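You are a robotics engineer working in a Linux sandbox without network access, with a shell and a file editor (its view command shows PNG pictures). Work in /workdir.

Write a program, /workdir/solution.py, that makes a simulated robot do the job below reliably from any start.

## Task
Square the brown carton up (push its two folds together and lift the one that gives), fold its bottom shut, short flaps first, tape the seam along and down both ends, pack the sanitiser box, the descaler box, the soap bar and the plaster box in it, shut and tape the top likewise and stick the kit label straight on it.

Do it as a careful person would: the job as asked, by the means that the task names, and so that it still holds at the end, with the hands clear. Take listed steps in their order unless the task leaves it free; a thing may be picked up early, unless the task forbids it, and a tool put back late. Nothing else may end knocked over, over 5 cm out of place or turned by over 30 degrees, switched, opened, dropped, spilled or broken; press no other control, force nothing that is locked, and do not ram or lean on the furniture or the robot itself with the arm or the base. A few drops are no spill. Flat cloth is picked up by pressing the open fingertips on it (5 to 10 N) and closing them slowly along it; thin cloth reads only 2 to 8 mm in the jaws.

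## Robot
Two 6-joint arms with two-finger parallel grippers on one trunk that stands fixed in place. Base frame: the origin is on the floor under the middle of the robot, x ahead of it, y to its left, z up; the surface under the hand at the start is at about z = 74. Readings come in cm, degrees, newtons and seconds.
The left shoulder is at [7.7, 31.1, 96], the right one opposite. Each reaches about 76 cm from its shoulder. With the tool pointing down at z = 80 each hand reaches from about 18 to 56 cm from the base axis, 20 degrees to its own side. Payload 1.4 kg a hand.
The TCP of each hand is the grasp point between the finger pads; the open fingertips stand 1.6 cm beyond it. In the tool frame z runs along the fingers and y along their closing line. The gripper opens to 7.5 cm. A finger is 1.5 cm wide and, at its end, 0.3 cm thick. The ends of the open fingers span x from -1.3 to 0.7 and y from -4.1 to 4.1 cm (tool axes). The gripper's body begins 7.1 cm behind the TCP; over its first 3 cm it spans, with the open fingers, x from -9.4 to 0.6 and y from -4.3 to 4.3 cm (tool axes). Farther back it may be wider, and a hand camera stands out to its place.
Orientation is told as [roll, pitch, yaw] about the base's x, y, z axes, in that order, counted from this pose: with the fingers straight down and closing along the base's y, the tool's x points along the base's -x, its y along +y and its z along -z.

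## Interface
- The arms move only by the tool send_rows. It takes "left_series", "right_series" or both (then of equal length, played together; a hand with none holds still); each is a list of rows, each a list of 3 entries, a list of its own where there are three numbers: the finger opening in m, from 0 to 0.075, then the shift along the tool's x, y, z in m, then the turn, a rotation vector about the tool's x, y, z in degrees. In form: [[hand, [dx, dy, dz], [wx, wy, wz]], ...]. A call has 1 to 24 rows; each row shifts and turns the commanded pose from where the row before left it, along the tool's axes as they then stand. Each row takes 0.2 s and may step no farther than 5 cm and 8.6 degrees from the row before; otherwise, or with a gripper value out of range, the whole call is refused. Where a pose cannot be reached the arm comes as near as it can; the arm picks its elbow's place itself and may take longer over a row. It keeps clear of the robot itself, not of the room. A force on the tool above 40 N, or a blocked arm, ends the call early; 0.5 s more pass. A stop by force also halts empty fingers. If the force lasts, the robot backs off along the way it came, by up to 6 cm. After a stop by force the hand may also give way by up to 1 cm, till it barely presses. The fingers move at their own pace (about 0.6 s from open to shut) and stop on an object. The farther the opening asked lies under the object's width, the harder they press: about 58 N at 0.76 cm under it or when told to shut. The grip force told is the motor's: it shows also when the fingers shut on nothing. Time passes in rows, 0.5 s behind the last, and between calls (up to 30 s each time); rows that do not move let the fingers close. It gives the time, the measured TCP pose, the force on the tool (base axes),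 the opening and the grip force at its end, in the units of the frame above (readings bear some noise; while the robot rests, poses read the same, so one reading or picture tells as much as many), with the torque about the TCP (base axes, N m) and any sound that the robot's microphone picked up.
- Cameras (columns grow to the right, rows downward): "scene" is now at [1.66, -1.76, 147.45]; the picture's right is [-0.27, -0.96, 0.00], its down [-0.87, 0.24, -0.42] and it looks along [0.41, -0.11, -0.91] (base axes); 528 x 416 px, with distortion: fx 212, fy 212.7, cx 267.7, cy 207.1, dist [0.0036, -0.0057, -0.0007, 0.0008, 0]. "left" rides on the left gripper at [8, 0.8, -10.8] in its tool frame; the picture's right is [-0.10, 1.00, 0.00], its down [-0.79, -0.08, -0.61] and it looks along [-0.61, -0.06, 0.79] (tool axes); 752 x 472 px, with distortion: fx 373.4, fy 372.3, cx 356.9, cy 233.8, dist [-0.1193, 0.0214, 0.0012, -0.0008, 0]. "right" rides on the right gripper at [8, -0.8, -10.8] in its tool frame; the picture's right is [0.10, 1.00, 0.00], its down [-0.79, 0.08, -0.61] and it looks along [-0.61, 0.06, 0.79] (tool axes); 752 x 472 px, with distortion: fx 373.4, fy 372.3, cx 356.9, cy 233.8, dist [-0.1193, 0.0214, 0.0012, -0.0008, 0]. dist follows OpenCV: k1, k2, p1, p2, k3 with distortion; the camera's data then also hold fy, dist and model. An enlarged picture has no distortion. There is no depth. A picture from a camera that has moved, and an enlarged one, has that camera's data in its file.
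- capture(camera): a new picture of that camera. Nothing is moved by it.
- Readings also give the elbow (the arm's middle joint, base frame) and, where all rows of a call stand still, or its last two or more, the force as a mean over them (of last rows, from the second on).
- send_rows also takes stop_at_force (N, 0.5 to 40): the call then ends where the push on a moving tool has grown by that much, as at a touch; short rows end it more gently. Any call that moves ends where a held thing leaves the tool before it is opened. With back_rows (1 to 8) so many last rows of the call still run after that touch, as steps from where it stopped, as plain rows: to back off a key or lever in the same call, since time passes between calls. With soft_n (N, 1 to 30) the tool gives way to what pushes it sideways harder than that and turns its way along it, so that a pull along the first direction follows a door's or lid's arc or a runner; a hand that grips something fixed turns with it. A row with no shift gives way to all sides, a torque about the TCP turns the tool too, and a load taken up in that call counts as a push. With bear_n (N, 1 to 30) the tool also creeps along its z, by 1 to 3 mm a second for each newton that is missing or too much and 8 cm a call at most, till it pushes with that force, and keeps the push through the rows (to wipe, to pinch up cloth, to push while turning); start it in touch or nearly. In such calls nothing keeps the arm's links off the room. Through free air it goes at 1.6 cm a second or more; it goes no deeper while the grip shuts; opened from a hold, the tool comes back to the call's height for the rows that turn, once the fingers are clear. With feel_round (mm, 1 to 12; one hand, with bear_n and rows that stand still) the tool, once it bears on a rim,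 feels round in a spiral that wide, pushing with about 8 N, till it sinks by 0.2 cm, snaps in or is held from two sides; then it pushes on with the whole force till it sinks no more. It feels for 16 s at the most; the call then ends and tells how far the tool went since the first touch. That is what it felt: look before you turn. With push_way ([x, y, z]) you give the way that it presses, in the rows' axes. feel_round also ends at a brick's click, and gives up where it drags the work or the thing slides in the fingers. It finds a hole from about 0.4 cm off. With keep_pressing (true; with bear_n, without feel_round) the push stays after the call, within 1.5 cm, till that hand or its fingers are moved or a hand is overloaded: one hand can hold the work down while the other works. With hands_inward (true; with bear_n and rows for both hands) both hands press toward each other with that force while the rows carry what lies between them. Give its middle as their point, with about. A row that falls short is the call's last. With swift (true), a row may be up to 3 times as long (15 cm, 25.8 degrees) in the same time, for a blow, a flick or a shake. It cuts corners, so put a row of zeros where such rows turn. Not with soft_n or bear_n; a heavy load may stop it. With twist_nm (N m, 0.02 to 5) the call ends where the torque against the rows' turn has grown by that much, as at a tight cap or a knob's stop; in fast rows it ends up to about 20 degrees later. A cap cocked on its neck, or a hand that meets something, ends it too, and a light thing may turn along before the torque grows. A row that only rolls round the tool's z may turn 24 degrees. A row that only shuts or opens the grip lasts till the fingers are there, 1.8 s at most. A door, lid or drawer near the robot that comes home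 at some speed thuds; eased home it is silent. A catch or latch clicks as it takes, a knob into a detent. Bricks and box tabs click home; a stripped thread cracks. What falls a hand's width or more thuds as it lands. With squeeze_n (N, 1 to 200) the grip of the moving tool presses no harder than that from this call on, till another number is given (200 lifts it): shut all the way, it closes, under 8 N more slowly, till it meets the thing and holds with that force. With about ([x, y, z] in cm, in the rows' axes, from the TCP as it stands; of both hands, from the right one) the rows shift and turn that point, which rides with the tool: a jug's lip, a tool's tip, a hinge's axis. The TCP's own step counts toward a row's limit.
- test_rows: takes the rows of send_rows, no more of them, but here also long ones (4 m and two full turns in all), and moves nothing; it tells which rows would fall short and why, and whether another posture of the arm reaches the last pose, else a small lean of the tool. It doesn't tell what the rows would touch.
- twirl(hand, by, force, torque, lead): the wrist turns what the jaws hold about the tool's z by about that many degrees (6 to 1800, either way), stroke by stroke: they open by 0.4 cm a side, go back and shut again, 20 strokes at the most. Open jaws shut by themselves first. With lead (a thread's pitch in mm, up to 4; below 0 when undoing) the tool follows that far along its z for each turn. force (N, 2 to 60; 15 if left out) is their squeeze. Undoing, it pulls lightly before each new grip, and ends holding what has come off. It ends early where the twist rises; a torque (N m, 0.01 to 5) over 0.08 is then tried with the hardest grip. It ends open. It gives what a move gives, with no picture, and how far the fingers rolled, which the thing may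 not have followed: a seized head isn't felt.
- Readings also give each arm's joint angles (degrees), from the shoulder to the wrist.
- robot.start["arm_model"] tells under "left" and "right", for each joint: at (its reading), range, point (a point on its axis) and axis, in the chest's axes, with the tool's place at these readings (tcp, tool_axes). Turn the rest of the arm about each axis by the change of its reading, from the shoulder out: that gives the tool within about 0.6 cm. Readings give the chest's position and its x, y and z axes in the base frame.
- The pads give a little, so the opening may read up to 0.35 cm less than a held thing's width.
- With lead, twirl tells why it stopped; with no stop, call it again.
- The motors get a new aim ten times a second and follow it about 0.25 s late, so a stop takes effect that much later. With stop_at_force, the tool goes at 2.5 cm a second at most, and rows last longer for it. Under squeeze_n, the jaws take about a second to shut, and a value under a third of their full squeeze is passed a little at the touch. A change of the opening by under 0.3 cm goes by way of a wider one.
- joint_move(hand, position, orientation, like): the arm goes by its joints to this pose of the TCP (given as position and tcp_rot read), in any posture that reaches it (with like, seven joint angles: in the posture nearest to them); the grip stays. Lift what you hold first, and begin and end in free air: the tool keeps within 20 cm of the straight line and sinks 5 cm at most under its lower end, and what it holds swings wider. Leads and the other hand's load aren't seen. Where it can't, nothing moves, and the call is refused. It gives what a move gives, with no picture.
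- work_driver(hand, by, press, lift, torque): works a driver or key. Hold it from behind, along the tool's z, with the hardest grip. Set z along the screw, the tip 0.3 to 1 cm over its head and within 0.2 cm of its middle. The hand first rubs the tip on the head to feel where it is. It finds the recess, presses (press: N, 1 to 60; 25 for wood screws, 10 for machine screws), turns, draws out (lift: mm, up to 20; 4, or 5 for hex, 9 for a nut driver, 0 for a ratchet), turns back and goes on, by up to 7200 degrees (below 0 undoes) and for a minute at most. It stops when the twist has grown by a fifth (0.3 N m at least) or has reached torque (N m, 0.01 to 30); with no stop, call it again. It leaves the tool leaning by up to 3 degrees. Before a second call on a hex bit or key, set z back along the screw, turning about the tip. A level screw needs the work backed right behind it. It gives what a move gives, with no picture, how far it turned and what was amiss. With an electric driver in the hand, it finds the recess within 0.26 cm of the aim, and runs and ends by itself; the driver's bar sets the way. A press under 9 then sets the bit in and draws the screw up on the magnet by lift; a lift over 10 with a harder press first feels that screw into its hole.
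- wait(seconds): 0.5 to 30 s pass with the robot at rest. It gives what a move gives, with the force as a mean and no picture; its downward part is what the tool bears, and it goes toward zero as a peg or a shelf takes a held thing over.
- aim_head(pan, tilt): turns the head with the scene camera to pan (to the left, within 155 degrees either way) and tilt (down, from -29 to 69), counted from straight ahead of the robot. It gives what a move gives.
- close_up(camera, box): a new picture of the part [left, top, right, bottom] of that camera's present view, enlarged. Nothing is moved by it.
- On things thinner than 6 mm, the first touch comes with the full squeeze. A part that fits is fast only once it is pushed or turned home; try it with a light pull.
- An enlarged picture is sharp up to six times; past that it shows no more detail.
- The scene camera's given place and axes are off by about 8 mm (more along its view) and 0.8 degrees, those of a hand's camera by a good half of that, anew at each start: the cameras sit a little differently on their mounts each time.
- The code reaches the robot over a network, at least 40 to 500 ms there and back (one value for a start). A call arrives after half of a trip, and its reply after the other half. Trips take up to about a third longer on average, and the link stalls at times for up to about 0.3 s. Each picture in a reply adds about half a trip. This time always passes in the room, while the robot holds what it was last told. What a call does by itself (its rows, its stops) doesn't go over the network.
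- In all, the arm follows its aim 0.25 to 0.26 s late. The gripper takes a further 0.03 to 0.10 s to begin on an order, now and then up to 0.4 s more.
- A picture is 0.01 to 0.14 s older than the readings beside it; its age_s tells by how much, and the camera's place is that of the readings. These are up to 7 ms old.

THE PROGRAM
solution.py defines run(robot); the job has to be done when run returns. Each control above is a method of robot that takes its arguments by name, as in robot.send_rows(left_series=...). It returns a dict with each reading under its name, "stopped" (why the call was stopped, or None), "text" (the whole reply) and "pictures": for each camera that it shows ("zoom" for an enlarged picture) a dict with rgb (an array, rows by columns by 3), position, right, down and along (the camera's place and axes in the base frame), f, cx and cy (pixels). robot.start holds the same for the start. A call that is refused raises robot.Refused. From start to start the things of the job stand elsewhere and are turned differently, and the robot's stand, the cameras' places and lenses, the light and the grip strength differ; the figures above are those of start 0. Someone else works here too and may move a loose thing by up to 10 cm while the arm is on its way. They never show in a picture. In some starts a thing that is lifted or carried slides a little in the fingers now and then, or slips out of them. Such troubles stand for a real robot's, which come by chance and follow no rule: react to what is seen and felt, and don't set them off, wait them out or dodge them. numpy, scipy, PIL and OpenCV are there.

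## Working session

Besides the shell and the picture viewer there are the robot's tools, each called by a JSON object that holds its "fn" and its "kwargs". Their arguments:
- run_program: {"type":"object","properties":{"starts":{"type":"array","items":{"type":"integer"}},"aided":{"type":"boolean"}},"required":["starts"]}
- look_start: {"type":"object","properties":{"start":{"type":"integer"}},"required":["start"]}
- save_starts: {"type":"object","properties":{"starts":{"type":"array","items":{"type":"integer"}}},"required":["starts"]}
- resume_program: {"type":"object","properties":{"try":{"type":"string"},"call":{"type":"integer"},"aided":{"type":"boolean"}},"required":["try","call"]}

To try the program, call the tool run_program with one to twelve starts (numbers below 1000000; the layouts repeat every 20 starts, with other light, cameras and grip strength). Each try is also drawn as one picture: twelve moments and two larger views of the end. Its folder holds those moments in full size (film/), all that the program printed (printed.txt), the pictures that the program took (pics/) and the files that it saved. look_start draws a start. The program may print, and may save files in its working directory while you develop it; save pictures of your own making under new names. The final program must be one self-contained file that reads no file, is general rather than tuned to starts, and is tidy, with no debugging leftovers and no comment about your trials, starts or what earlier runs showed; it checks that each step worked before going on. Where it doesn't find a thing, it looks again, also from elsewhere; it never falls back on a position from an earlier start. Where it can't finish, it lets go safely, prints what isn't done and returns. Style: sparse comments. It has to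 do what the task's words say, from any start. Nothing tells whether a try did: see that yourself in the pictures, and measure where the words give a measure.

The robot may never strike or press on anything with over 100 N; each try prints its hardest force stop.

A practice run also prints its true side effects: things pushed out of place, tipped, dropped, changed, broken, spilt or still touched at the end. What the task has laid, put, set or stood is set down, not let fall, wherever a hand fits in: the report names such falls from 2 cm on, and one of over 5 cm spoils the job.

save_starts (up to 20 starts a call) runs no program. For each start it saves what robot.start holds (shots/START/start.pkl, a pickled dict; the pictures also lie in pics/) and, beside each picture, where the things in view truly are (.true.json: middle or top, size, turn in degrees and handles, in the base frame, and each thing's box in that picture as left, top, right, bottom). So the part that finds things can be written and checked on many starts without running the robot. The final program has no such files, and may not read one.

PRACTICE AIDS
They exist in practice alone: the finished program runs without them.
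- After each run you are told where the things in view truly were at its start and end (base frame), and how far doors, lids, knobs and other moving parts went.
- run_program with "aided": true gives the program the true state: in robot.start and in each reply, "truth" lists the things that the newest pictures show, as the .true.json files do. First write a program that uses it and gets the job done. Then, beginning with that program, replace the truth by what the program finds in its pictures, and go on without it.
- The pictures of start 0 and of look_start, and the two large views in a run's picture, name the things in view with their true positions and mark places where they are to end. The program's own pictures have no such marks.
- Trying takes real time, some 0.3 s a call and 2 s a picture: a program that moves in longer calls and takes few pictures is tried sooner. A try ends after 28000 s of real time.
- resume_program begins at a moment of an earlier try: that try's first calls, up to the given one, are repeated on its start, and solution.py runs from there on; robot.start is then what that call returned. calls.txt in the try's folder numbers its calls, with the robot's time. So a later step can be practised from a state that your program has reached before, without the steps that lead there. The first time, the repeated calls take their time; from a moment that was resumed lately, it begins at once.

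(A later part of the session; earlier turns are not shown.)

```bash
cd /workdir; cat src/e_things.py src/f_watch.py
```

```text
# ---------------------------------------------------------------- the carton

NEAR, PORT, FAR, STARBOARD = range(4)
LYING, INVERTED, UPRIGHT, FACING, AVERTED = 'lying', 'inverted', 'upright', 'facing', 'averted'
ON_END = {FACING: -90, AVERTED: 90}
LONG, SHORT, FLAP = 10.17, 7.17, 7.15


class Carton(Place):
    """The carton about its middle: u along its long walls, corner the angle between two walls, and the
    flaps' angles (0 straight, 90 shut) at the end that is up or, when it lies, to the right of u."""

    def __init__(self, stance, values):
        super().__init__(values[:2], values[2])
        self.stance, self.values = stance, np.array(values, float)
        self.corner, self.flaps = values[3], self.values[4:]
        self.axes = self.R @ Rx(90 * (stance == LYING)) @ Ry(ON_END.get(stance, 0))
        height = {LYING: 0.3 + SHORT * sin(self.corner), INVERTED: 12.2, UPRIGHT: 5.25}.get(stance, LONG + 0.2)
        self.middle = self.o + height * Z
        self.rim = height + 5.05
        self.top = self.rim + 0.25

    def changed(self, place=None, corner=None, flaps=(), stance=None):
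        values = self.values.copy()
        if place:
            values[:3] = *place.o[:2], place.yaw
        if corner:
            values[3] = corner
        for side, angle in dict(flaps).items():
            values[4 + side] = angle
        return Carton(stance or self.stance, values)

    def panels(self):
        """Four walls and their flaps, each as a corner and its two sides."""
        s, t = LONG * X, SHORT * vec(cos(self.corner), sin(self.corner), 0)
        corners = [-s - t, t - s, s + t, s - t, -s - t]
        panels = []
        for side, angle in enumerate(self.flaps):
            first, run = corners[side], corners[side + 1] - corners[side]
            way, rim = unit(run), 4.7 + 0.35 * (side % 2)
            inward = vec(way[1], -way[0], 0)
            panels += [(first - 5.05 * Z, run, (5.05 + rim) * Z),
                       (first + 0.35 * way + rim * Z, run - 0.7 * way, FLAP * (inward * sin(angle) + Z * cos(angle)))]
            if self.stance in (LYING, INVERTED):
                panels.append((first + 0.35 * way - 5.05 * Z, run - 0.7 * way, (5.05 - rim - FLAP) * Z))
        panels = np.array(panels) @ self.axes.T
        panels[:, 0] += self.middle
        return panels

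    def solids(self, panels=None):
        panels = self.panels() if panels is None else panels
        normals = np.cross(panels[:, 1], panels[:, 2])
        normals *= 0.18 / np.linalg.norm(normals, axis=1, keepdims=True)
        faces = np.array([(1, 0, 0), (1, 1, 0), (1, 0, 1), (1, 1, 1)]) @ panels
        return np.concatenate([faces + normals[:, None], faces - normals[:, None]], axis=1)

    def blocks(self):
        return [Block(first + (a + b) / 2, frame(np.cross(a, b), a), vec(norm(a) / 2, norm(b) / 2, 0.2))
                for first, a, b in self.panels()]

    def seam(self, end):
        """The middle line of a strip over the upper (1) or lower (-1) end: its near tail, its length and its far
        tail, each as points and the way that they face."""
        tail, along = np.linspace(0.8, 3.2, 4)[:, None], np.linspace(-9, 9, 19)[:, None]
        near, far = ((side * 10.35 * X + end * (5.25 - tail) * Z, side * X) for side in (-1, 1))
        return [(self.middle + points @ self.axes.T, self.axes @ normal)
                for points, normal in (near, (along * X + end * 5.25 * Z, end * Z), far)]

    def lines(self, eye, panels):
        """Points on the panels' edges that show from the eye, each with its piece of the edge."""
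        t = (np.arange(7) + 0.5) / 7
        mix = np.array([(1, a, b) for a, b in zip(np.r_[t, 0 * t, 0 * t + 1], np.r_[0 * t + 1, t, t])])
        points = (mix @ panels).reshape(-1, 3)
        ways = panels[:, [1] * 7 + [2] * 14].reshape(-1, 3) / 7
        rays = (eye - points) / np.linalg.norm(eye - points, axis=1, keepdims=True)
        dual = np.linalg.inv(np.stack([panels[:, 1], panels[:, 2], np.cross(panels[:, 1], panels[:, 2])], axis=1))
        start, slope = (points - panels[:, :1]) @ dual, rays @ dual
        reach = -start[..., 2] / (slope[..., 2] + 1e-12)
        hit = start[..., :2] + reach[..., None] * slope[..., :2]
        shown = ~((reach > 0.45) & (abs(hit - 0.5) < 0.5).all(axis=2)).any(axis=0)
        return points[shown], ways[shown]


class CartonFit:
    """Fits the carton's outline and edges to one picture."""

    STEPS = vec(0.7, 0.7, 3, 3, 8, 8, 8, 8)

    def __init__(self, view):
        self.view = view
        self.card, self.tape = view.tint(CARD), view.tint(TAPE)
        self.evidence = (2 * self.card + self.tape - 1) * view.clear
        self.strength = view.edges()

    def score(self, carton):
        panels = carton.panels()
        strength, length = self.strength(*carton.lines(self.view.eye, panels))
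        outline = self.view.total(self.evidence, carton.solids(panels)) / self.view.scale(carton.middle) ** 2
        return outline + 0.8 * (strength - 0.3) @ length

    def polish(self, carton, free, rounds=2):
        def made(x):
            values = carton.values.copy()
            values[free] = x
            return Carton(carton.stance, values)
        return made(climb(lambda x: self.score(made(x)), carton.values[free], self.STEPS[free], rounds))

    def search(self, guess, yaws):
        """The guess at each of these yaws, laid over the largest patch of card."""
        z = guess.middle[2]
        return [Carton(guess.stance, self.view.centred(lambda pose: Carton(guess.stance, pose).solids(),
                                                       np.r_[0, 0, yaw, guess.values[3:]], pixels, z))
                for _, pixels in self.view.blobs(self.card, z, 3.5)[:1] for yaw in yaws]

    def fit(self, guess, flaps=(), corners=(), yaws=()):
        """The best fit; flaps tells for each flap that may have moved the range of its angle."""
        flaps = dict(flaps)
        guesses = [guess.changed(corner=corner) for corner in corners] or [guess]
        guesses += [found for one in guesses for found in self.search(one, yaws)]
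        best = max((self.polish(one, [0, 1, 2], 1) for one in sorted(guesses, key=self.score)[-3:]), key=self.score)
        free = [0, 1, 2] + ([3] if best.corner > 10 else []) + [4 + side for side in flaps]
        for _ in range(2):
            for side, (low, high) in flaps.items():
                best = max((best.changed(flaps={side: angle}) for angle in np.arange(low, high + 1, 5)), key=self.score)
            best = self.polish(best, free)
        return best

    def taped(self, carton, points):
        """At which points of its middle line the carton is of a deeper colour than it is to both sides."""
        left, middle, right = (self.view.sample(self.view.saturation, points + b * carton.v) for b in (-5.2, 0, 5.2))
        return (middle > 0.575 * (left + right)) & (middle > 0.25)

    def tape_score(self, carton):
        """How far the strip on the bottom shows where this stance has it."""
        return sum((2 * self.taped(carton, points) - 1).sum()
                   for points, normal in carton.seam(1 if carton.stance == INVERTED else -1)
                   if normal @ (self.view.eye - points[0]) > 0)

    def match(self, carton):
        """How much of the fitted outline is card, and how much of the card round it is in that outline."""
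        brown, solids = np.maximum(self.card, self.tape), carton.solids()
        inside = self.view.total(self.card * self.view.clear, solids)
        around = self.view.total(self.card * self.view.clear, [carton.middle + 1.25 * (s - carton.middle) for s in solids]
                                 + list(solids))
        return min(self.view.share(brown, solids), inside / max(1, around))


# ---------------------------------------------------------------- the other things

GOODS = {'sanitiser box': (GREEN, vec(8.2, 4.6, 3.6)), 'descaler box': (RED, vec(7.8, 4.4, 3.0)),
         'soap bar': (ORANGE, vec(7.5, 4.6, 2.6)), 'plaster box': (BLUE, vec(7.0, 4.2, 2.8))}
CIRCLE = np.array([(cos(a), sin(a), 0) for a in range(0, 360, 15)])
GUN_HANDLE = cuboid(vec(0.1, 0, 0), np.eye(3), vec(6.2, 1.1, 1.5))
GUN_ROLL = np.vstack([vec(12.7, 2.6, w) + 5.4 * CIRCLE for w in (-2.4, 2.4)])
GUN_ROLLER = vec(23.3, -3.2, 0)
GUN_HEIGHT = 2.9
LABEL = np.array([(a, b, 0) for a in (-4.5, 4.5) for b in (-3, 3)], float)
LABEL_HEIGHT = 7.5
BOARD = 0.8


class Good(Place):
    """One of the goods, lying with its length along u at some height over the table."""

    def __init__(self, name, origin, yaw, floor):
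        super().__init__(origin, yaw)
        self.name, self.floor, self.size = name, floor, GOODS[name][1]
        self.middle = self(0, 0, floor + self.size[2] / 2)
        self.shape = Block(self.middle, self.R, self.size / 2)


def fit_outline(view, mask, solids_of, starts, core_of=None):
    """The x, y and yaw at which solids best hold a mask and their core is best filled by it."""
    inside, outside = mask * view.clear, (1 - mask) * view.clear

    def score(pose):
        return view.total(inside, solids_of(pose)) - view.total(outside, (core_of or solids_of)(pose))
    return climb(score, max(starts, key=score), (0.5, 0.5, 4), 3)


def find_flat(view):
    """The flat carton; the slots between its flaps tell which way round it lies."""
    fit = CartonFit(view)
    carton = fit.fit(Carton(LYING, (0, 0, 0, 3.5, 0, 0, 0, 0)), yaws=range(0, 180, 10))

    def slots(one):
        lines = np.array([[one(a, side * b, 1.1) for side in (-1, 1) for b in range(6, 12)]
                          for a in np.arange(-3.8, -1.9, 0.1)])
        return view.sample(view.light, lines).mean(axis=1).min()
    carton = fit.polish(min(carton, carton.changed(Place(carton.o, wrap(carton.yaw + 180))), key=slots), [0, 1, 2])
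    return carton if fit.match(carton) > 0.85 else None


def find_gun(view):
    """The place of the gun's handle, with u toward its roller."""
    z, red, tape = TABLE + GUN_HEIGHT, view.tint(RED), view.tint(TAPE)

    def solids(pose):
        return [vec(*pose[:2], z) + part @ Rz(pose[2]).T for part in (GUN_HANDLE, GUN_ROLL)]
    for area, pixels in view.blobs(tape, z, 1.5)[:3]:
        if area > 30:
            roll = view.lift(np.argwhere(view.patch(pixels)).mean(axis=0)[::-1], z)
            starts = [np.r_[(roll - Rz(yaw) @ GUN_ROLL.mean(axis=0))[:2], yaw] for yaw in range(0, 360, 5)]
            pose = fit_outline(view, np.maximum(red, tape), solids, starts)
            handle = solids(pose)[:1]
            if (view.share(np.maximum(red, tape), solids(pose)) > 0.8 and view.share(red, handle) > 0.6
                    and view.total(red, handle) > 12 * view.scale(roll) ** 2):
                return Place(pose, wrap(pose[2]))
    return None


def find_good(view, name, floor):
    colour, size = GOODS[name]
    z = TABLE + floor + size[2]

    def box(pose):
        return [cuboid(*Good(name, pose, pose[2], floor).shape)]

    def lid(pose):
        return [box(pose)[0][1::2]]
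    best = (0.8, None)
    for area, pixels in view.blobs(view.tint(colour), z, 2.6):
        mask = view.patch(pixels) * view.clear
        if 8 < area < 70 and (mask * (view.saturation < 0.2) * (view.value > GREY)).sum() > 0.06 * mask.sum():
            starts = [view.centred(box, vec(0, 0, yaw), np.argwhere(mask)[:, ::-1], z) for yaw in range(0, 180, 15)]
            pose = fit_outline(view, mask, box, starts, lid)
            match = min(view.share(mask, lid(pose)), view.total(mask, box(pose)) / mask.sum())
            best = max(best, (match, Good(name, pose, pose[2], floor)), key=lambda pair: pair[0])
    return best[1]


def find_label(view):
    """The place of the label, with u from its free end into its slate blue feeder, against which three edges show."""
    z, slate = TABLE + LABEL_HEIGHT, view.tint(SLATE) * (view.value < 0.45)
    sides = [([(a, 3 * side, 0) for a in np.linspace(-1.5, 4, 12)], side * Y) for side in (-1, 1)]
    sides.append(([(4.5, b, 0) for b in np.linspace(-2.5, 2.5, 12)], X))

    def across(image, pose, offset):
        points = np.array([np.array(points) + offset * out for points, out in sides])
        return view.sample(image, vec(*pose[:2], z) + points @ Rz(pose[2]).T)

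    def contrast(pose, width=0.2):
        return (across(view.light, pose, -width) - across(view.light, pose, width)).mean()
    for area, pixels in view.blobs(slate, z, 0.8, 0.8):
        paper = np.argwhere(view.patch(pixels) * (view.value > 0.55))[:, ::-1]
        if 30 < area < 260 and len(paper):
            middle = view.lift(paper.mean(axis=0), z)
            starts = [np.r_[(middle - back * Rz(yaw) @ X)[:2], yaw] for yaw in range(-180, 180, 10) for back in (0, 1, 2)]
            pose = climb(contrast, max(starts, key=lambda pose: contrast(pose, 0.8)), (0.4, 0.4, 4), 3)
            if across(slate, pose, 0.8).mean(axis=1).min() > 0.5 and across(view.value, pose, -0.4).mean(axis=1).min() > 0.55:
                return Place(pose, wrap(pose[2]))
    return None


def find_step(view, places, half):
    """Of these places, the one along whose v the table's plane most clearly turns brighter toward u."""
    across = np.linspace(-half, half, 40)[:, None]

    def contrast(place):
        near, far = (place(a, 0) + across * place.v for a in (-0.7, 0.7))
        seen = view.sample(view.clear, near) * view.sample(view.clear, far)
        return np.mean(seen * np.clip(view.sample(view.light, far) - view.sample(view.light, near), -0.2, 0.2))
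    best = max(places, key=contrast)
    return best if contrast(best) > 0.06 else None


def find_edge(view, carton):
    """The table's front edge; the robot's own stand hides one that is very near."""
    places = [Place((x, carton.o[1]), yaw) for x in np.arange(20, carton.o[0] - 7, 0.5) for yaw in range(-6, 7, 2)]
    return (places and find_step(view, places, 30)) or Place((19, 0), 0)


def find_wall(view, gun):
    """The foot of the wall to the right of the gun; where none shows, one is taken to be near."""
    places = [Place((60, y), yaw) for y in gun.o[1] - np.arange(14, 45, 0.5) for yaw in range(-96, -83, 2)]
    return find_step(view, places, 14) or Place((60, gun.o[1] - 25), -90)


def find_leaflet(view):
    """The middle of the foot of the leaflet that stands on the table, found by its drawings of cartons."""
    drawings = [view.lift(pixels, TABLE) for area, pixels in view.blobs(view.tint((27, 14, 0.3, 2, 9)), TABLE, 1, 1.2)
                if 12 < area < 130]
    if len(drawings) < 2:
        return None
    lowest = sorted(drawings, key=lambda points: points[:, 0].min())[:2]
    x, y = lowest[0][:, 0].min(), 0.93 * np.mean([points[:, 1].mean() for points in lowest])
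    places = [Place((x - back, y), yaw) for back in np.arange(-3, 9, 0.5) for yaw in range(-30, 31, 2)]
    return find_step(view, places, 16) or Place((x - 4, y), 0)


FINGERTIP = np.array([(x, y * thick, z) for z, thick, back in ((1.3, 0.3, -0.5), (-1.4, 0.65, -3.0))
                      for x in (0.6, back) for y in (-1, 1)])


def find_fingertip(view, p, R, within):
    """The pixel at which the TCP of a shut hand shows, or None; both edges of its dark grey tip must stand out."""
    scale, apex = view.scale(p), view.project(p + 1.3 * R[:, 2])
    finger = view.cover([p + FINGERTIP @ R.T])
    rim = np.ones((int(0.6 * scale) | 1,) * 2, np.uint8)
    offsets = np.dstack(np.indices(finger.shape)[::-1]) - apex
    near = np.linalg.norm(offsets, axis=2) < 2 * scale
    outside, inside = (cv2.dilate(finger, rim) - finger) * near, (finger - cv2.erode(finger, rim)) * near
    left, top, width, height = cv2.boundingRect(outside)
    way = offsets[inside > 0].mean(axis=0)
    side = offsets @ vec(-way[1], way[0]) > 0
    tone = np.minimum(view.light, np.log(0.55)) + np.clip(2 * view.saturation - 0.3, 0, 0.5)
    score = 1.0
    for half in side, ~side:
        kernel = sum(sign * (part * half) / (part * half).sum() for sign, part in ((1.0, outside), (-1.0, inside)))
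        contrast = cv2.matchTemplate(tone.astype(np.float32),
                                     kernel[top:top + height, left:left + width].astype(np.float32), cv2.TM_CCORR)
        score = score * np.sqrt(np.maximum(contrast, 0))
    rows, columns = np.indices(score.shape)
    score[np.hypot(rows - top, columns - left) > within * scale] = 0
    _, best, _, at = cv2.minMaxLoc(score)
    return view.project(p) + at - (left, top) if best > 0.2 else None


# ---------------------------------------------------------------- looking

class Watcher(Mover):
    """The robot with its cameras and what it has last seen."""

    PARK = {name: Way(vec(26, 47 * side, 102), Rz(30 * side) @ Ry(-15) @ DOWN) for name, side in ((LEFT, 1), (RIGHT, -1))}
    PLATE = cuboid(vec(0, 0, 86), np.eye(3), vec(16.5, 31, 3.5))
    HAND_EYE, HAND_GAZE = vec(8, 0, -10.8), frame(vec(-0.61, 0, 0.79), X)
    REGIONS = [(vec(46, -14, TABLE), vec(28, 56, 0)), (vec(42, 16, TABLE), vec(24, 32, 4)),
               (vec(50, -52, TABLE), vec(26, 40, 0))]

    def __init__(self, robot):
        super().__init__(robot)
        self.mount, self.white, self.whole = np.zeros(6), 255.0, None
        self.carton = self.gun = self.label = self.edge = None
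        self.goods, self.board = {}, []
        self.match = 1.0

    def park(self, *names):
        for name in names or HANDS:
            if norm(self.hands[name].goal.p - self.PARK[name].p) > 0.5:
                self.travel(name, self.PARK[name], step=4)

    def look(self, centre, half):
        """An enlarged picture from the head, with the robot itself blanked out."""
        box = self.whole.box(cuboid(centre, np.eye(3), half * np.ones(3)))
        view = View(self.call('close_up', camera='scene', box=box)['pictures']['zoom'], self.mount, self.white)
        view.hide([self.PLATE])
        for name, hand in self.hands.items():
            shoulder, elbow = hand.arm.chain(hand.q)[0][:2]
            view.hide(balls=self.balls(name, hand.q, hand.opening) + vec(0, 0, 0, 1.1))
            view.hide(balls=np.c_[np.linspace(shoulder, elbow, 6), np.full(6, 5.5)])
        return view

    def glance(self, name, target):
        """A picture from a hand's camera, taken from above a point."""
        eye = vec(np.clip(target[0] - 6, 28, 42), target[1], TABLE + 34)
        axes = [frame(target - eye, X) @ Rz(roll) @ self.HAND_GAZE.T for roll in range(0, 360, 30)]
        ways = [Way(eye - R @ self.HAND_EYE, R, grip=7.5) for R in axes]
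        self.travel(name, self.choose(name, ways, lambda way: [way]), hold=2)
        height, width = self.robot.start['pictures'][name]['rgb'].shape[:2]
        picture = self.call('close_up', camera=name, box=[0, 0, width, height])['pictures']['zoom']
        self.park(name)
        return View(picture, white=white_of(picture['rgb']))

    def sweep(self):
        """Pictures of the whole table, first from the head and then from the hands."""
        self.park()
        for region in self.REGIONS:
            yield self.look(*region)
        for name, x, y in (LEFT, 30, 5), (LEFT, 50, 10), (LEFT, 36, 32), (RIGHT, 42, -20), (RIGHT, 42, -52):
            yield self.glance(name, vec(x, y, TABLE))

    def seek(self, what, find, half, last=None, views=()):
        """Finds a thing where it last was or else anywhere on the table, and then looks at it closely."""
        found = find(self.look(last.o + 3 * Z, half)) if last else None
        if found and norm(found.o - last.o) < 3:
            return found
        for view in itertools.chain(views, self.sweep()):
            found = find(view)
            if found:
                return find(self.look(found.o + 3 * Z, half)) or found
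        raise Trouble(f'the {what} was not found')

    def calibrate(self):
        """Corrects the head camera's pose until it shows the fingertips where the arms tell they are."""
        seen = []
        for spots in (((38, 26, 87), (34, -44, 87)), ((36, 10, 87), (42, -22, 87)), ((36, 0, 94), (36, -30, 95)),
                      ((42, 18, 92), (42, -36, 87)), ((44, 8, 87), (32, -18, 90))):
            self.move(hold=2, **{name: hand.swing(tip(vec(*spot), frame(vec(0.1, 0.75 * hand.arm.side, -1), -X), grip=0))
                                 for (name, hand), spot in zip(self.hands.items(), spots)})
            for hand in self.hands.values():
                view = self.look(hand.fingertip, vec(6, 6, 0))
                pixel = find_fingertip(view, hand.p, hand.R, 3.5)
                if pixel is not None:
                    seen.append((view, pixel, hand.p))

            def misses(mount):
                return np.concatenate([(view.remount(mount).project(p) - pixel) / view.scale(p) / 0.25
                                       for view, pixel, p in seen] + [mount / vec(0.6, 0.6, 0.9, 0.7, 0.7, 0.7)])
            self.mount = optimize.least_squares(misses, self.mount, loss='soft_l1').x
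            if (np.hypot(*misses(self.mount)[:-6].reshape(-1, 2).T) < 2.5).sum() >= 6:
                break
        if len(seen) < 4:
            raise Trouble('the fingertips were not found in the pictures')

    def survey(self):
        self.move(**{name: hand.swing(self.PARK[name]) for name, hand in self.hands.items()})
        self.call('aim_head', pan=-12, tilt=60)
        picture = self.call('capture', camera='scene')['pictures']['scene']
        self.white = white_of(picture['rgb'])
        self.whole = View(picture)
        self.calibrate()
        self.whole.remount(self.mount)
        self.park()
        table, left, right = (self.look(*region) for region in self.REGIONS)
        self.see_flat([table])
        self.see_gun([right, table])
        self.see_label([left, table])
        self.board = [self.see_good(name, BOARD, [left, table]) for name in GOODS]
        self.edge = find_edge(table, self.carton)
        self.things['wall'] = [find_wall(right, self.gun).block((0, 30), (-80, 80), (0, 120))]
        table.hide([cuboid(block.centre, block.R, block.half + 1.5) for key in ('carton', 'gun', *GOODS)
                    for block in self.things[key]])
        leaflet = find_leaflet(table)
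        if leaflet:
            axes = leaflet.R @ Ry(22)
            self.things['leaflet'] = [Block(leaflet.o + axes @ vec(5, 0, 15), axes, vec(5, 22.5, 16))]

    def keep(self, carton):
        self.carton, self.things['carton'] = carton, carton.blocks()
        return carton

    def see_flat(self, views=()):
        self.match = 0.95
        return self.keep(self.seek('flat carton', find_flat, vec(21, 21, 0), self.carton, views))

    def see_carton(self, *guesses, flaps=(), corners=(), by_tape=False):
        """Fits the carton anew, as whichever of the guesses suits it best."""
        guesses = guesses or [self.carton]
        for half, turns in (19, (0,)), (32, range(-80, 100, 20)):
            fit = CartonFit(self.look(guesses[0].middle, vec(half, half, 6)))
            carton = max((fit.fit(guess, flaps, corners, guess.yaw + vec(*turns)) for guess in guesses),
                         key=lambda one: fit.score(one) + (by_tape and 10 * fit.tape_score(one)))
            self.match = fit.match(carton)
            if self.match > 0.86:
                return self.keep(carton) if half < 20 else self.refit(carton, flaps)
            self.park()
        raise Trouble('the carton does not look as it should')

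    def refit(self, carton, flaps=()):
        return self.keep(CartonFit(self.look(carton.middle, vec(19, 19, 6))).fit(carton, flaps))

    def confirm_carton(self):
        """Just before a touch: the carton must still be where it was seen."""
        fit = CartonFit(self.look(self.carton.middle, vec(21, 21, 6)))
        if fit.match(self.carton) < self.match - 0.07:
            now = fit.fit(self.carton, yaws=[self.carton.yaw])
            if norm(now.o - self.carton.o) > 1.2 or abs(now.yaw - self.carton.yaw) > 6:
                raise Trouble('the carton has been moved')

    def confirm(self, what, find, place, half):
        """Just before a grasp: a thing that shows must not be elsewhere than it was."""
        now = find(self.look(place.o + 3 * Z, half + vec(8, 8, 0)))
        if now and norm(now.o - place.o) > 1.5:
            raise Trouble(f'the {what} has been moved')

    def keep_gun(self, gun):
        self.gun = gun
        self.things['gun'] = [gun.block((-6.2, 7), (-1.5, 1.5), (-9, 4.6)), gun.block((7, 18.2), (-3, 8), (-9, 5.8)),
                              gun.block((18, 24.6), (-4.6, 1), (-9, 5.4))]
        return gun

    def see_gun(self, views=()):
        return self.keep_gun(self.seek('tape gun', find_gun, vec(20, 20, 0), self.gun, views))

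    def see_label(self, views=()):
        self.label = self.seek('label', find_label, vec(12, 12, 5), self.label, views)
        self.things['feeder'] = [self.label.block((-2.2, 9.8), (-6, 6), (-9, LABEL_HEIGHT))]
        return self.label

    def keep_good(self, good):
        self.goods[good.name], self.things[good.name] = good, [good.shape]
        return good

    def see_good(self, name, floor, views=()):
        return self.keep_good(self.seek(name, lambda view: find_good(view, name, floor), vec(9, 9, 0),
                                        self.goods.get(name), views))


class Worker(Watcher):
    """Tries steps again, with the hands brought clear in between."""

    def __init__(self, robot):
        super().__init__(robot)
        self.rescue = None

    def insist(self, step, *arguments, tries=3):
        for attempt in range(1, tries + 1):
            try:
                return step(*arguments)
            except Trouble as trouble:
                print(f"{step.__name__.replace('_', ' ')}, try {attempt}: {trouble}")
                self.back_off()
        raise Trouble(f"'{step.__name__.replace('_', ' ')}' failed {tries} times")

    def back_off(self):
        """Sets down what is carried, lets go and parks, as far as each of these can be done."""
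        rescue, self.rescue = self.rescue, None
        for action, *arguments in ((self.relax,), (rescue or self.relax,), (self.withdraw, LEFT), (self.withdraw, RIGHT),
                                   (self.park, LEFT), (self.park, RIGHT)):
            with contextlib.suppress(Trouble):
                action(*arguments)

    def relax(self):
        self.move(step=1.5, **{name: Way(hand.p, hand.R, 0 * Z if hand.goal.force[2] < 0 else hand.goal.force * Z)
                               for name, hand in self.hands.items()})

    def withdraw(self, name):
        hand = self.hands[name]
        self.loads[name] = self.loads[name][:0]
        if self.clearance(name, [hand.q], hand.opening, ('arm', 'stand')).min() < 4:
            self.set_grip(name, min(7.5, hand.opening + 1.5))
            self.move(step=1.5, **{name: Way(hand.p - 6 * hand.R[:, 2] + 2 * Z)})

    def go(self, name, ways, **options):
        self.move(**{name: ways}, **options)
```

```bash
cd /workdir; cat src/g_tube.py src/k_job.py; cat tools/go.sh tools/log.sh tools/dryall.sh; cat dev/dbg.py dev/hook.py
```

```text
# ---------------------------------------------------------------- from the flat carton to a standing tube

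def left_fold(tube):
    return Place(tube(-10 - SHORT * cos(tube.corner), 0), tube.yaw)


def thin(toward, angle):
    """Tool axes that lean over the flat side of the fingers."""
    return lean(toward, angle, Rz(90) @ toward)


class Squarer(Worker):
    """Squares the flat carton up and stands it on its top end."""

    FLAT = Place((46, -19), -92)
    BARE = ('table', 'carton', 'arm')

    def __init__(self, robot):
        super().__init__(robot)
        self.spot = None

    def room(self, points, skip=()):
        """How near points come to the things, the board under the goods included."""
        board = [good.block((-6.3, 6.3), (-4.5, 4.5), (-9, BOARD)) for good in self.board]
        points = np.reshape(points, (-1, 3))
        return min(gaps(np.c_[points, np.zeros(len(points))], board).min(), self.gap(points, skip))

    def inside(self, points):
        """How far the outermost of these points lies behind the table's front edge."""
        return self.edge.local(points)[..., 0].min()

    def postures(self, flat):
        """For each touch on a carton that lay like this, the tool's freest axes and how free they are."""
        at = left_fold(flat)
        out = (at(17, 0) - self.left.arm.base) * vec(1, 1, 0)
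        touches = [(LEFT, [(16.5, -10.2, 0.3), (16, -13.3, 2.2)],
                    [thin(Rz(turn) @ at.v, angle) for turn in (-20, -30) for angle in (50, 44, 39)]),
                   (RIGHT, [(22, -12, 0)], [thin(at.v, angle) for angle in (38, 30)]),
                   (LEFT, [(17, 0, 1)], [lean(out, 30, -out), lean(out, 40, -out), lean(out, 50, Rz(-90) @ out)]),
                   (RIGHT, [(35.5, -4, 0)], [thin(-at.u, angle) for angle in (20, 10)]),
                   (RIGHT, [(20, -4, 13)], [thin(-at.u, angle) for angle in (18, 28)])]
        for name, spots, options in touches:
            yield max(((min(8, self.ease(name, [tip(at(*spot), R) for spot in spots], self.BARE)), R) for R in options),
                      key=lambda pair: pair[0])

    def flat_ease(self, flat, least=-10):
        """How freely a flat carton that lay here could be opened."""
        at = left_fold(flat)
        ease = min(8, 5 * self.inside([at(22, -14.5), at(36.5, -4)]),
                   4 * self.room(flat.outline((-17.3, 17.3), (-12.2, 12.2)), self.BARE) + 3)
        postures = self.postures(flat)
        for _ in range(5):
            if ease > least:
                ease = min(ease, next(postures)[0])
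        return ease

    def best_flat(self):
        best = (-np.inf, None)
        places = [Place((x, y), yaw) for x in range(36, 53) for y in range(-36, -7, 2) for yaw in range(-115, -69, 5)]
        for cost, place in sorted(((0.12 * norm(place.o - self.FLAT.o) + 0.06 * abs(place.yaw - self.FLAT.yaw), place)
                                   for place in places), key=lambda pair: pair[0]):
            if 8 - cost > best[0]:
                worth = self.flat_ease(self.carton.changed(place), best[0] + cost) - cost
                best = max(best, (worth, place), key=lambda pair: pair[0])
        return self.carton.changed(best[1])

    def lay_out(self):
        """Slides the flat carton to where both hands can work on it."""
        self.park()
        self.see_flat()
        goal = None
        for stroke in range(6):
            ease = self.flat_ease(self.carton) if abs(wrap(self.carton.yaw - self.FLAT.yaw)) < 26 else -np.inf
            if ease > 4:
                return
            goal = goal or self.best_flat()
            if ease > min(5, self.flat_ease(goal) - 3) - stroke:
                return
            self.slide(goal)
            self.see_flat()
        raise Trouble('the flat carton does not slide into place')

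    def slide(self, goal):
        """One stroke toward a place, with two fingertips pressed on the flat carton."""
        flat, skip = self.carton, self.BARE

        def path(bulge):
            return [Place(place.o + bulge * sin(180 * t), place.yaw) for t in np.linspace(0, 1, 13)
                    for place in [flat.toward(goal, t)]]

        def free(bulge):
            gap = [min(self.room(place.outline((-17.3, 17.3), (-12.2, 12.2)), skip), self.inside(place.o) - 8, 2)
                   for place in path(bulge)]
            return min(gap[2:-1]) + np.mean(gap) - 0.03 * norm(bulge)
        places = path(max((vec(x, y, 0) for x in range(-12, 7, 3) for y in range(-9, 10, 3)), key=free))
        places = [place for place in places if abs(place.yaw - flat.yaw) < 58]
        middle = places[len(places) // 2]

        def ways(name, spot, angle, press=0.0):
            toward = middle(*spot) - self.hands[name].arm.base
            R = lean(vec(*toward[:2], 0) + 25 * self.hands[name].arm.side * Y, angle, -X)
            points = [place(*spot, 0.9) for place in places]
            drags = [0.45 * press * unit(b - a + 1e-9) for a, b in zip(points, points[1:])]
            return [tip(point, R, drag - press * Z, 0) for point, drag in zip(points, [ZERO] + drags)]

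        def worth(name, spot, angle):
            track = ways(name, spot, angle)
            return (min(10, self.ease(name, track[::3] + track[-1:], skip), 3 * self.inside([w.p for w in track]) - 3)
                    - 0.08 * angle - 0.25 * norm(middle(*spot) - middle.o + 8 * self.hands[name].arm.side * Y))
        spots = [(a, b) for a in (-14, -10, -6, 2, 6, 10, 14) for b in (-9, -4, 0, 4, 9)]
        best = {name: {spot: max((worth(name, spot, angle), angle) for angle in (20, 30, 42)) for spot in spots}
                for name in HANDS}
        pairs = [(a, b) for a in spots for b in spots if (middle(*a) - middle(*b))[1] > 11
                 and all((place(*a) - place(*b))[1] > 8 for place in places)]
        pair = max(pairs, key=lambda pair: min(best[LEFT][pair[0]][0], best[RIGHT][pair[1]][0])
                   + 0.2 * (best[LEFT][pair[0]][0] + best[RIGHT][pair[1]][0]))
        tracks = {name: ways(name, spot, best[name][spot][1], 7) for name, spot in zip(HANDS, pair)}
        for name, track in tracks.items():
            self.travel(name, Way(track[0].p + 3 * Z, track[0].R, grip=0))
        self.confirm_carton()
        self.move(step=1, hold=1, **{name: [Way(track[0].p), track[0]] for name, track in tracks.items()})
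        self.move(step=1.2, hold=2, **{name: track[1:] for name, track in tracks.items()})
        self.move(step=1.5, **{name: [Way(hand.p), Way(hand.p + 5 * Z)] for name, hand in self.hands.items()})
        self.keep(flat.changed(places[-1]))
        self.park()

    def crack(self):
        """Bends the upper long flap of the bottom end up, so that a finger can pin the one below it."""
        self.lay_out()
        at = left_fold(self.carton)
        _, prying, holding, _, _ = (R for _, R in self.postures(self.carton))
        push, upright = unit(at(17, 0) - at(22, -12)), thin(at.v, 0)

        def hold(force):
            return tip(at(17, 0, 1.2), holding, -11 * Z - force * push)

        def finger(b, z, R, force=ZERO):
            return tip(at(22, b, z), R, force, 0)

        def lifting(angle):
            along, up = np.interp(angle, (0, 35, 65), (5, 3, 2)), np.interp(angle, (0, 13, 80), (0, 3.5, 7))
            force = along * (push * cos(angle) - Z * sin(angle)) + up * (push * sin(angle) + Z * cos(angle))
            return finger(-5 - 6.8 * cos(angle), 0.3 + 6.8 * sin(angle), prying, force)
        self.travel(LEFT, tip(at(17, 0, 4), holding, grip=0))
        self.travel(RIGHT, finger(-13.7, 3, upright), hold=2)
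        self.settle(*HANDS)
        self.confirm_carton()
        self.move(left=tip(at(17, 0, 1), holding), right=finger(-13.7, 0, upright, -Z), step=1)
        self.move(left=[hold(0), hold(3)], step=0.7)
        self.move(right=[finger(-12.3, 0, upright, -Z), finger(-12.2, 0, upright, 3 * push - Z)], step=0.5)
        self.move(right=finger(-11.9, 0, prying, 5 * push), step=1)
        self.move(right=[lifting(angle) for angle in (6, 13, 20, 28, 36, 44)], step=0.7)
        self.call('wait', seconds=3)
        self.move(right=finger(-12.5, 3.6, prying), step=1)
        self.move(left=[tip(at(17, 0, 1), holding), tip(at(11, 0, 8), holding)],
                  right=finger(-14, 8, thin(at.v, 15)), step=2)
        self.park()
        if self.see_carton(self.carton.changed(flaps={PORT: -25}), flaps={PORT: (-60, 0)}).flaps[PORT] > -14:
            raise Trouble('the flap did not come up')

    def open_up(self):
        """Pins the lower layer, pushes the right fold toward the left one and lifts it."""
        self.park()
        seeing = {'flaps': {PORT: (-60, 0)}, 'corners': (3.5, 25, 50, 70, 90)}
        carton = self.see_carton(**seeing)
        if carton.corner > 45:
            return
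        at = left_fold(carton)
        wedge, _, _, low, high = (R for _, R in self.postures(carton))
        push = unit(at(16.5, -9) - at(34, -4))

        def pin(force=ZERO):
            return tip(at(16.5, -10.2, 0.3), wedge, force - 12 * Z)

        def lifting(angle, effort=1.0):
            up, along = push * sin(angle) + Z * cos(angle), push * cos(angle) - Z * sin(angle)
            force = np.interp(angle, (0, 45, 90), (5, 4, 1)) * along + np.interp(angle, (0, 25, 135), (1, 3, 4)) * up
            point = at(20 + 14 * cos(angle) + np.interp(angle, (0, 60), (0, 0.4)), -4,
                       0.35 + 14 * sin(angle) - np.interp(angle, (0, 15, 90), (0.5, 1, 1.5)))
            R = low if angle < 20 else thin(-at.u, 12) if angle < 70 else high
            return tip(point, R, effort * force, 0)
        if carton.corner < 12:
            first = [tip(at(35.5, -4, 4), low, grip=0), tip(at(35.5, -4, 0.1), low), tip(at(34, -4, 0.1), low, 5 * push)]
        else:
            start = lifting(carton.corner, 0)
            first = [start._replace(p=start.p + 3 * at.u + 2 * Z), start._replace(p=start.p + at.u), start]
        self.travel(LEFT, tip(at(14, -13.3, 8), wedge, grip=0))
        self.travel(RIGHT, first[0])
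        self.move(left=tip(at(16, -13.3, 2.2), wedge), right=first[0])
        self.settle(*HANDS)
        self.confirm_carton()
        self.move(left=[tip(at(16.5, -10.2, 1), wedge), pin(10 * Z)], right=first[1], step=1)
        self.move(left=pin(), step=1)
        self.move(left=pin(-3 * push), right=first[2], step=0.5)
        self.move(right=[lifting(angle) for angle in (10, 25, 45, 65, 85, 97) if angle > carton.corner], step=0.8)
        self.call('wait', seconds=3)
        self.move(right=[lifting(angle, 0) for angle in (90, 75, 60, 45)], step=1)
        self.move(left=[tip(at(16.5, -10.2, 0.6), wedge), tip(at(16, -14, 4), wedge)], step=1)
        self.keep(carton.changed(Place(at(10 + SHORT * cos(62), 0), at.yaw), 62))
        self.park()
        if self.see_carton(**seeing).corner < 45:
            raise Trouble('the carton has not opened')

    def choose_spot(self):
        """Where the carton will stand: in good reach of both hands, with room round it."""
        def worth(spot):
            skip = ('carton', 'gun', 'stand')
            free = min(self.room(spot.outline((-12, 12), (-9, 9)), skip) - 1,
                       self.gap(spot.outline((-14, 4), (-9, 15), 5), skip),
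                       self.gap(spot.outline((0, 20), (-4, 4), 8), skip),
                       self.inside(spot(-7.5, 0)))
            return 3 * min(free, 1.5) - 0.3 * norm(spot.o - vec(43, -18, TABLE))
        spots = [Place((x, y), np.interp(y, (-26, -17), (-31, -24))) for x in range(38, 49) for y in range(-27, -14)]
        self.spot = max(spots, key=worth)

    def stand(self):
        """Takes the tube by its bent flap and stands it, bottom end up, on the spot."""
        self.park()
        standing = self.carton.changed(self.spot, stance=INVERTED)
        guesses = [self.carton, standing if self.carton.stance == LYING else self.carton.changed(stance=LYING)]
        tube = self.see_carton(*guesses, flaps={PORT: (-60, 0)})
        if tube.stance == INVERTED:
            return
        out = Z * cos(tube.flaps[PORT]) - Y * sin(tube.flaps[PORT])
        standing = tube.changed(self.spot, stance=INVERTED)
        corners = (tube.solids().reshape(-1, 3) - tube.middle) @ tube.axes

        def poses(lift):
            between = []
            for t in np.linspace(0, 1, 9):
                place = tube.toward(standing, t)
                R = place.R @ Rx(90 - 90 * t)
                between.append((place(0, 0, lift - (corners @ R[2]).min()), R))
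            return [(tube.middle, tube.axes)] + between + [(standing.middle, standing.axes)]
        path = max(map(poses, (2, 4, 6, 9)),
                   key=lambda path: min(1.5, self.room([p + corners @ R.T for p, R in path[2:-2]], ('carton',))))

        def ways(slant, shift):
            pinch = shift * X + SHORT * vec(cos(tube.corner), sin(tube.corner), 0) + 5.05 * Z + 4.6 * out
            axes = frame(X * sin(slant) - out * cos(slant), -X)
            held = [Way(p + R @ pinch, R @ axes, grip=0) for p, R in path]
            clear = [Way(p + R @ (pinch + 3.5 * out - 5 * axes[:, 2]), R @ axes, grip=4) for p, R in (path[0], path[-1])]
            return clear[:1] + held + clear[1:]
        name, *grasp = max(itertools.product(HANDS, (60, 50, 40, 30, 20, 0), (-3, -6.5)),
                           key=lambda option: self.ease(option[0], ways(*option[1:]), ('carton', 'arm')))
        before, first, *carried, last, after = ways(*grasp)
        self.travel(name, before)
        self.confirm_carton()
        self.go(name, first._replace(grip=4), step=1.5, hold=2)
        self.settle(name)
        self.set_grip(name, 0, squeeze_n=200)
        self.go(name, carried, step=2, hold=2)
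        self.settle(name)
        self.go(name, raised(last, -0.4), step=0.7, hold=2)
        self.set_grip(name, 4)
        self.go(name, after, step=1.5)
        self.keep(standing)
        self.park()
        if self.see_carton(standing, tube, flaps={PORT: (-60, 0)}).stance != INVERTED:
            raise Trouble('the tube does not stand')


# ---------------------------------------------------------------- the job

def plan(job):
    """The parts of the job in their order, each with its steps."""
    shut = [(job.start_near_flap,), (job.shut_short_flaps,), (job.bend_long_flap, LEFT), (job.bend_long_flap, RIGHT)]
    return ([('find the things', [(job.survey,), (job.choose_spot,)]),
             ('square the carton up', [(job.crack,), (job.open_up,), (job.stand,), (job.true_up,)]),
             ('fold the bottom shut', shut), ('tape the bottom', [(job.tape,)]),
             ('turn the carton over', [(job.turn_over,), (job.splay,)])]
            + [(f'pack the {name}', [(job.pack, name)]) for name in GOODS]
            + [('fold the top shut', shut), ('tape the top', [(job.tape,)]),
               ('stick the label on', [(job.stick_label,)]), ('put the tape gun back', [(job.return_gun,)])])


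def run(robot):
    job = Packer(robot)
    parts = plan(job)
    try:
        while parts:
            for step in parts[0][1]:
                job.insist(*step)
            del parts[0]
        print('The carton is packed, taped and labelled.')
    except Trouble as trouble:
        with contextlib.suppress(Trouble):
            job.insist(job.return_gun, tries=1)
            del parts[-1]
        print(f"Stopped: {trouble}. Not done: {', '.join(words for words, _ in parts)}.")
#!/bin/bash
# go.sh last "verbose steps": write the dev runner as solution.py
cat > /workdir/solution.py <<E
import sys
sys.path.insert(0,'/workdir/dev')
import dbg
def run(robot): dbg.run(robot,${1:-99},'$2'.split(),__import__('hook').hook)
E
#!/bin/bash
# log.sh [n]: logs of the last n runs
for d in $(ls -d /workdir/runs/* | tail -${1:-1}); do echo "## $(basename $d)"; grep -v -e "${X:-^$}" $d/log.txt | sed 's/  */ /g;s/\[ /[/g;s/ \]/]/g;s/None/-/g'; done
#!/bin/bash
cd /workdir; python tools/dry.py 0 1 2 3 4 5 6 7 8 9 > /tmp/o1 2>&1 & python tools/dry.py 10 11 12 13 14 15 16 17 18 19 > /tmp/o2 2>&1; wait; cat /tmp/o1 /tmp/o2
# development only: runs src/*.py with logging, step marks and resume
import json, glob, pickle, os, sys, types, copy, time, traceback, numpy as np, cv2
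import warnings; warnings.simplefilter("ignore",UserWarning)
np.set_printoptions(precision=1,suppress=True,linewidth=220)
def load(src='/workdir/src'):
    S=types.ModuleType('sol'); sys.modules['sol']=S
    for f in sorted(glob.glob(src+'/*.py')): exec(compile(open(f).read(),f,'exec'),S.__dict__)
    return S
def names(truth): return {t['name'].replace('brown carton','').strip() or 'C':t for t in truth or []}
def carton_error(S,c,T):
    "mean offset of the true hinges in the carton's place, yaw error, true corner, true flaps by side"
    pan=c.panels(); n=len(pan)//4; H=[pan[n*k+1][0]+pan[n*k+1][1]/2 for k in range(4)]; d=[]; F=[None]*4; dy=[]
    for k,t in T.items():
        if 'flap' not in k: continue
        p=np.array(t['pivot'])
        if (p-c.middle)@c.axes[:,2]<0: continue
        long='front' in k or 'back' in k
        s=min((1,3) if long else (0,2),key=lambda s:S.norm(p-H[s])); d.append(c.R.T@(p-H[s])); F[s]=round(t['now'])
        if long: dy.append(S.wrap(S.bearing(t['axis'])-c.yaw,180))
    lw=T.get('left wall',{}).get('now'); bw=T.get('back wall',{}).get('now'); lw=lw if lw is not None else None if bw is None else 180-bw
    return (np.mean(d,0) if d else np.full(3,np.nan)),(np.mean(dy) if dy else np.nan),lw,F
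def true_pose(S,T):
    import dbg_old
    try: c,R=dbg_old.pose(T); return f'C{c} {S.wrap(S.bearing(R[:,0]),180):.0f} up{R[:,1].round(1)}'
    except Exception: return ''
def run(robot,last=99,verbose=(),hook=None):
    S=load(); log=open('log.txt','w'); looks=open('looks.pkl','wb'); G=types.SimpleNamespace(n=0,step='',T={},clock=0,k=0,i=0)
    def P(*a): print(*a,file=log,flush=True)
    S.print=lambda *a:(P('!!',*a),print(*a)); S.P=P; S.G=G
    def wrap(cls,name):
        def deco(f):
            old=getattr(cls,name); new=lambda s,*a,**k:f(old,s,*a,**k); new.__name__=name; setattr(cls,name,new)
        return deco
    @wrap(S.Body,'call')
    def _(old,s,c,**k):
        r=old(s,c,**k); G.n+=1; G.clock=r.get('clock',G.clock)
        if r.get('truth') is not None: G.T=names(r['truth'])
        for l in r.get('text','').split('\n'):
            if l.startswith('heard'): P('   ',G.n,l[:80])
        return r
    @wrap(S.Body,'play')
    def _(old,s,plans,**o):
        try: return old(s,plans,**o)
        finally:
            if G.step in verbose or s.reply.get('stopped'):
                for n,pl in plans.items():
                    h=s.hands[n]; w=pl[-1][0]; c=s.carton.local if s.carton and s.carton.stance!='lying' else (lambda p:p)
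                    P('  ',G.n,n[0].upper(),c(w.p),'err',c(h.p)-c(w.p),S.rotvec(h.R@w.R.T).round(),'F',h.force.round(),'o',h.opening,
                      *([' '.join(''.join(w[0] for w in k.split())+'=%.0f'%t['now'] for k,t in G.T.items() if 'now' in t and abs(t['now'])>4),true_pose(S,G.T)] if n==list(plans)[0] and s.carton else []))
    @wrap(S.Watcher,'look')
    def _(old,s,c,h):
        v=old(s,c,h); p=dict(v.picture); p['rgb']=cv2.imencode('.png',p['rgb'])[1]; G.k+=1
        pickle.dump(dict(k=G.k,n=G.n,i=G.i,step=G.step,by=sys._getframe(2).f_code.co_name,pic=p,mount=s.mount,white=s.white,clear=np.packbits(v.clear>0),T=G.T,carton=s.carton,
                         hands={n:(h.p,h.R,h.opening) for n,h in s.hands.items()}),looks); looks.flush()
        return v
    def tell(s,c,tag):
        d,dy,lw,F=carton_error(S,c,G.T)
        P(f'   {tag}#{G.k} {c.stance[:3]}',c.values.round().astype(int),f'm={s.match:.2f}',*(['err',d,round(dy,1) if dy==dy else '',lw,F] if G.T else []))
    for name,tag in ('see_flat','flat'),('see_carton','see'),('refit','refit'):
        @wrap(S.Watcher,name)
        def _(old,s,*a,tag=tag,**k):
            c=old(s,*a,**k); tell(s,c,tag); return c
    @wrap(S.Watcher,'seek')
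    def _(old,s,what,*a,**k):
        f=old(s,what,*a,**k); key={'tape gun':'red tape gun','label':'kit label'}.get(what,what); t=G.T.get(key)
        if what!='flat carton': P(f'   {what}#{G.k}',f.o[:2],round(f.yaw),*(['err',(np.array(t.get('handles',[t['centre']])[0])-f.o)[:2],round(S.wrap(t['yaw']+90*(what=='label')-f.yaw,180))] if t else []))
        return f
    @wrap(S.Folder,'press')
    def _(old,s,name,flap,*a,**k):
        try: return old(s,name,flap,*a,**k)
        finally: h=s.hands[name]; P('   press',name[0],round(flap.angle(h.fingertip)),'r',round(S.norm(h.fingertip-flap.hinge),1),'f',round(S.norm(h.goal.force),1),*carton_error(S,s.carton,G.T))
    if hook: hook(S,G,P,wrap)
    job=S.Packer(robot); first=0; r=robot.start; states={}
    if r['clock']>0:
        found=[(f,st) for f in sorted(glob.glob('/workdir/runs/*/states.pkl'),reverse=True)[:40] for key,st in pickle.load(open(f,'rb')).items()
               if abs(key[0]-r['clock'])<20 and (np.allclose(key[1],r['left_position']+r['right_position'],atol=.6) if 'left_position' in r else True)]
        f,(first,G.n,d)=min(found,key=lambda x:abs(x[1][2]['clock']-r['clock'])); job.__dict__.update(d); P('resumed',f,first)
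    steps=[s for _,part in S.plan(job) for s in part]
    for G.i,step in list(enumerate(steps))[first:last+1]:
        G.step=step[0].__name__; P('==',G.i,G.step,*step[1:],'call',G.n,'t',round(G.clock)); t0=time.time()
        try: job.insist(*step)
        except S.Trouble as t: P('GAVE UP',t); break
        except Exception: P(traceback.format_exc()); return
        job.call('wait',seconds=.5)
        d={k:v for k,v in job.__dict__.items() if k not in('robot','reply','rescue')}; d['clock']=G.clock
        w=d['whole']=copy.copy(d['whole']); w.__dict__={k:v for k,v in w.__dict__.items() if k in('size','f','centre','eye','R')}
        states[(G.clock,tuple(job.left.p)+tuple(job.right.p))]=pickle.loads(pickle.dumps((G.i+1,G.n,d))); pickle.dump(states,open('states.pkl','wb'))
    P('== end call',G.n,'t',round(G.clock))
    if hasattr(G,'after'): G.after(job)
def read_looks(S,run):
    f=open(glob.glob(f'/workdir/runs/{run}'+('' if run.endswith('/') else '*/')+'looks.pkl')[0],'rb'); out=[]
    while True:
        try: L=pickle.load(f)
        except EOFError: return out
        out.append(L)
def view_of(S,L):
    p=dict(L['pic']); p['rgb']=cv2.imdecode(p['rgb'],1); v=S.View(p,L['mount'],L['white'])
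    v.clear=np.unpackbits(L['clear'])[:v.light.size].reshape(v.light.shape).astype(np.float32); return v
import numpy as np
def hook(S,G,P,wrap):
    def gun(s,grasp,tag):
        t=G.T.get('red tape gun')
        if not t: return P('   gun',tag,'unseen')
        est=grasp.points(s.right,np.array([[0,0,0],[9.4,1.7,0]])); c=s.carton
        d=[c.R.T@(np.array(p)-e) for p,e in zip((t['handles'][0],t['centre']),est)]
        P('   gun',tag,'err handle',d[0],'centre',d[1],'roller b',round(d[0][1]+(d[1][1]-d[0][1])*23.3/9.4,1),t['yaw'],t['tilt'])
    @wrap(S.Taper,'sight_gun')
    def _(old,s,grasp,*a,**k):
        s.look(grasp.points(s.right,S.vec(12,0,0)),S.vec(12,12,8)); gun(s,grasp,f'#{G.k} before'); g=old(s,grasp,*a,**k)
        if g is not grasp: gun(s,g,'after')
        G.grasp=g; return g
    @wrap(S.Body,'move')
    def _(old,s,*a,**k):
        import sys
        old(s,*a,**k)
        if sys._getframe(2).f_code.co_name=='roll' and getattr(S,'ROLL',1):
            import dbg
            c=s.carton; h=s.right; g=G.grasp; goal=h.goal.p+(S.GUN_ROLLER-g.p)@g.R@h.goal.R.T; t=G.T.get('red tape gun'); tb=''
            if t: a0,a1=c.local(t['handles'][0]),c.local(t['centre']); tb=round(a0[1]+(a1[1]-a0[1])*23.3/9.4,1)
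            P('    roll',c.local(goal)[::2]-(0,c.top),'is',c.local(g.points(h,S.GUN_ROLLER))-(0,0,c.top),'true b',tb,'carton',dbg.carton_error(S,c,G.T)[0])
```

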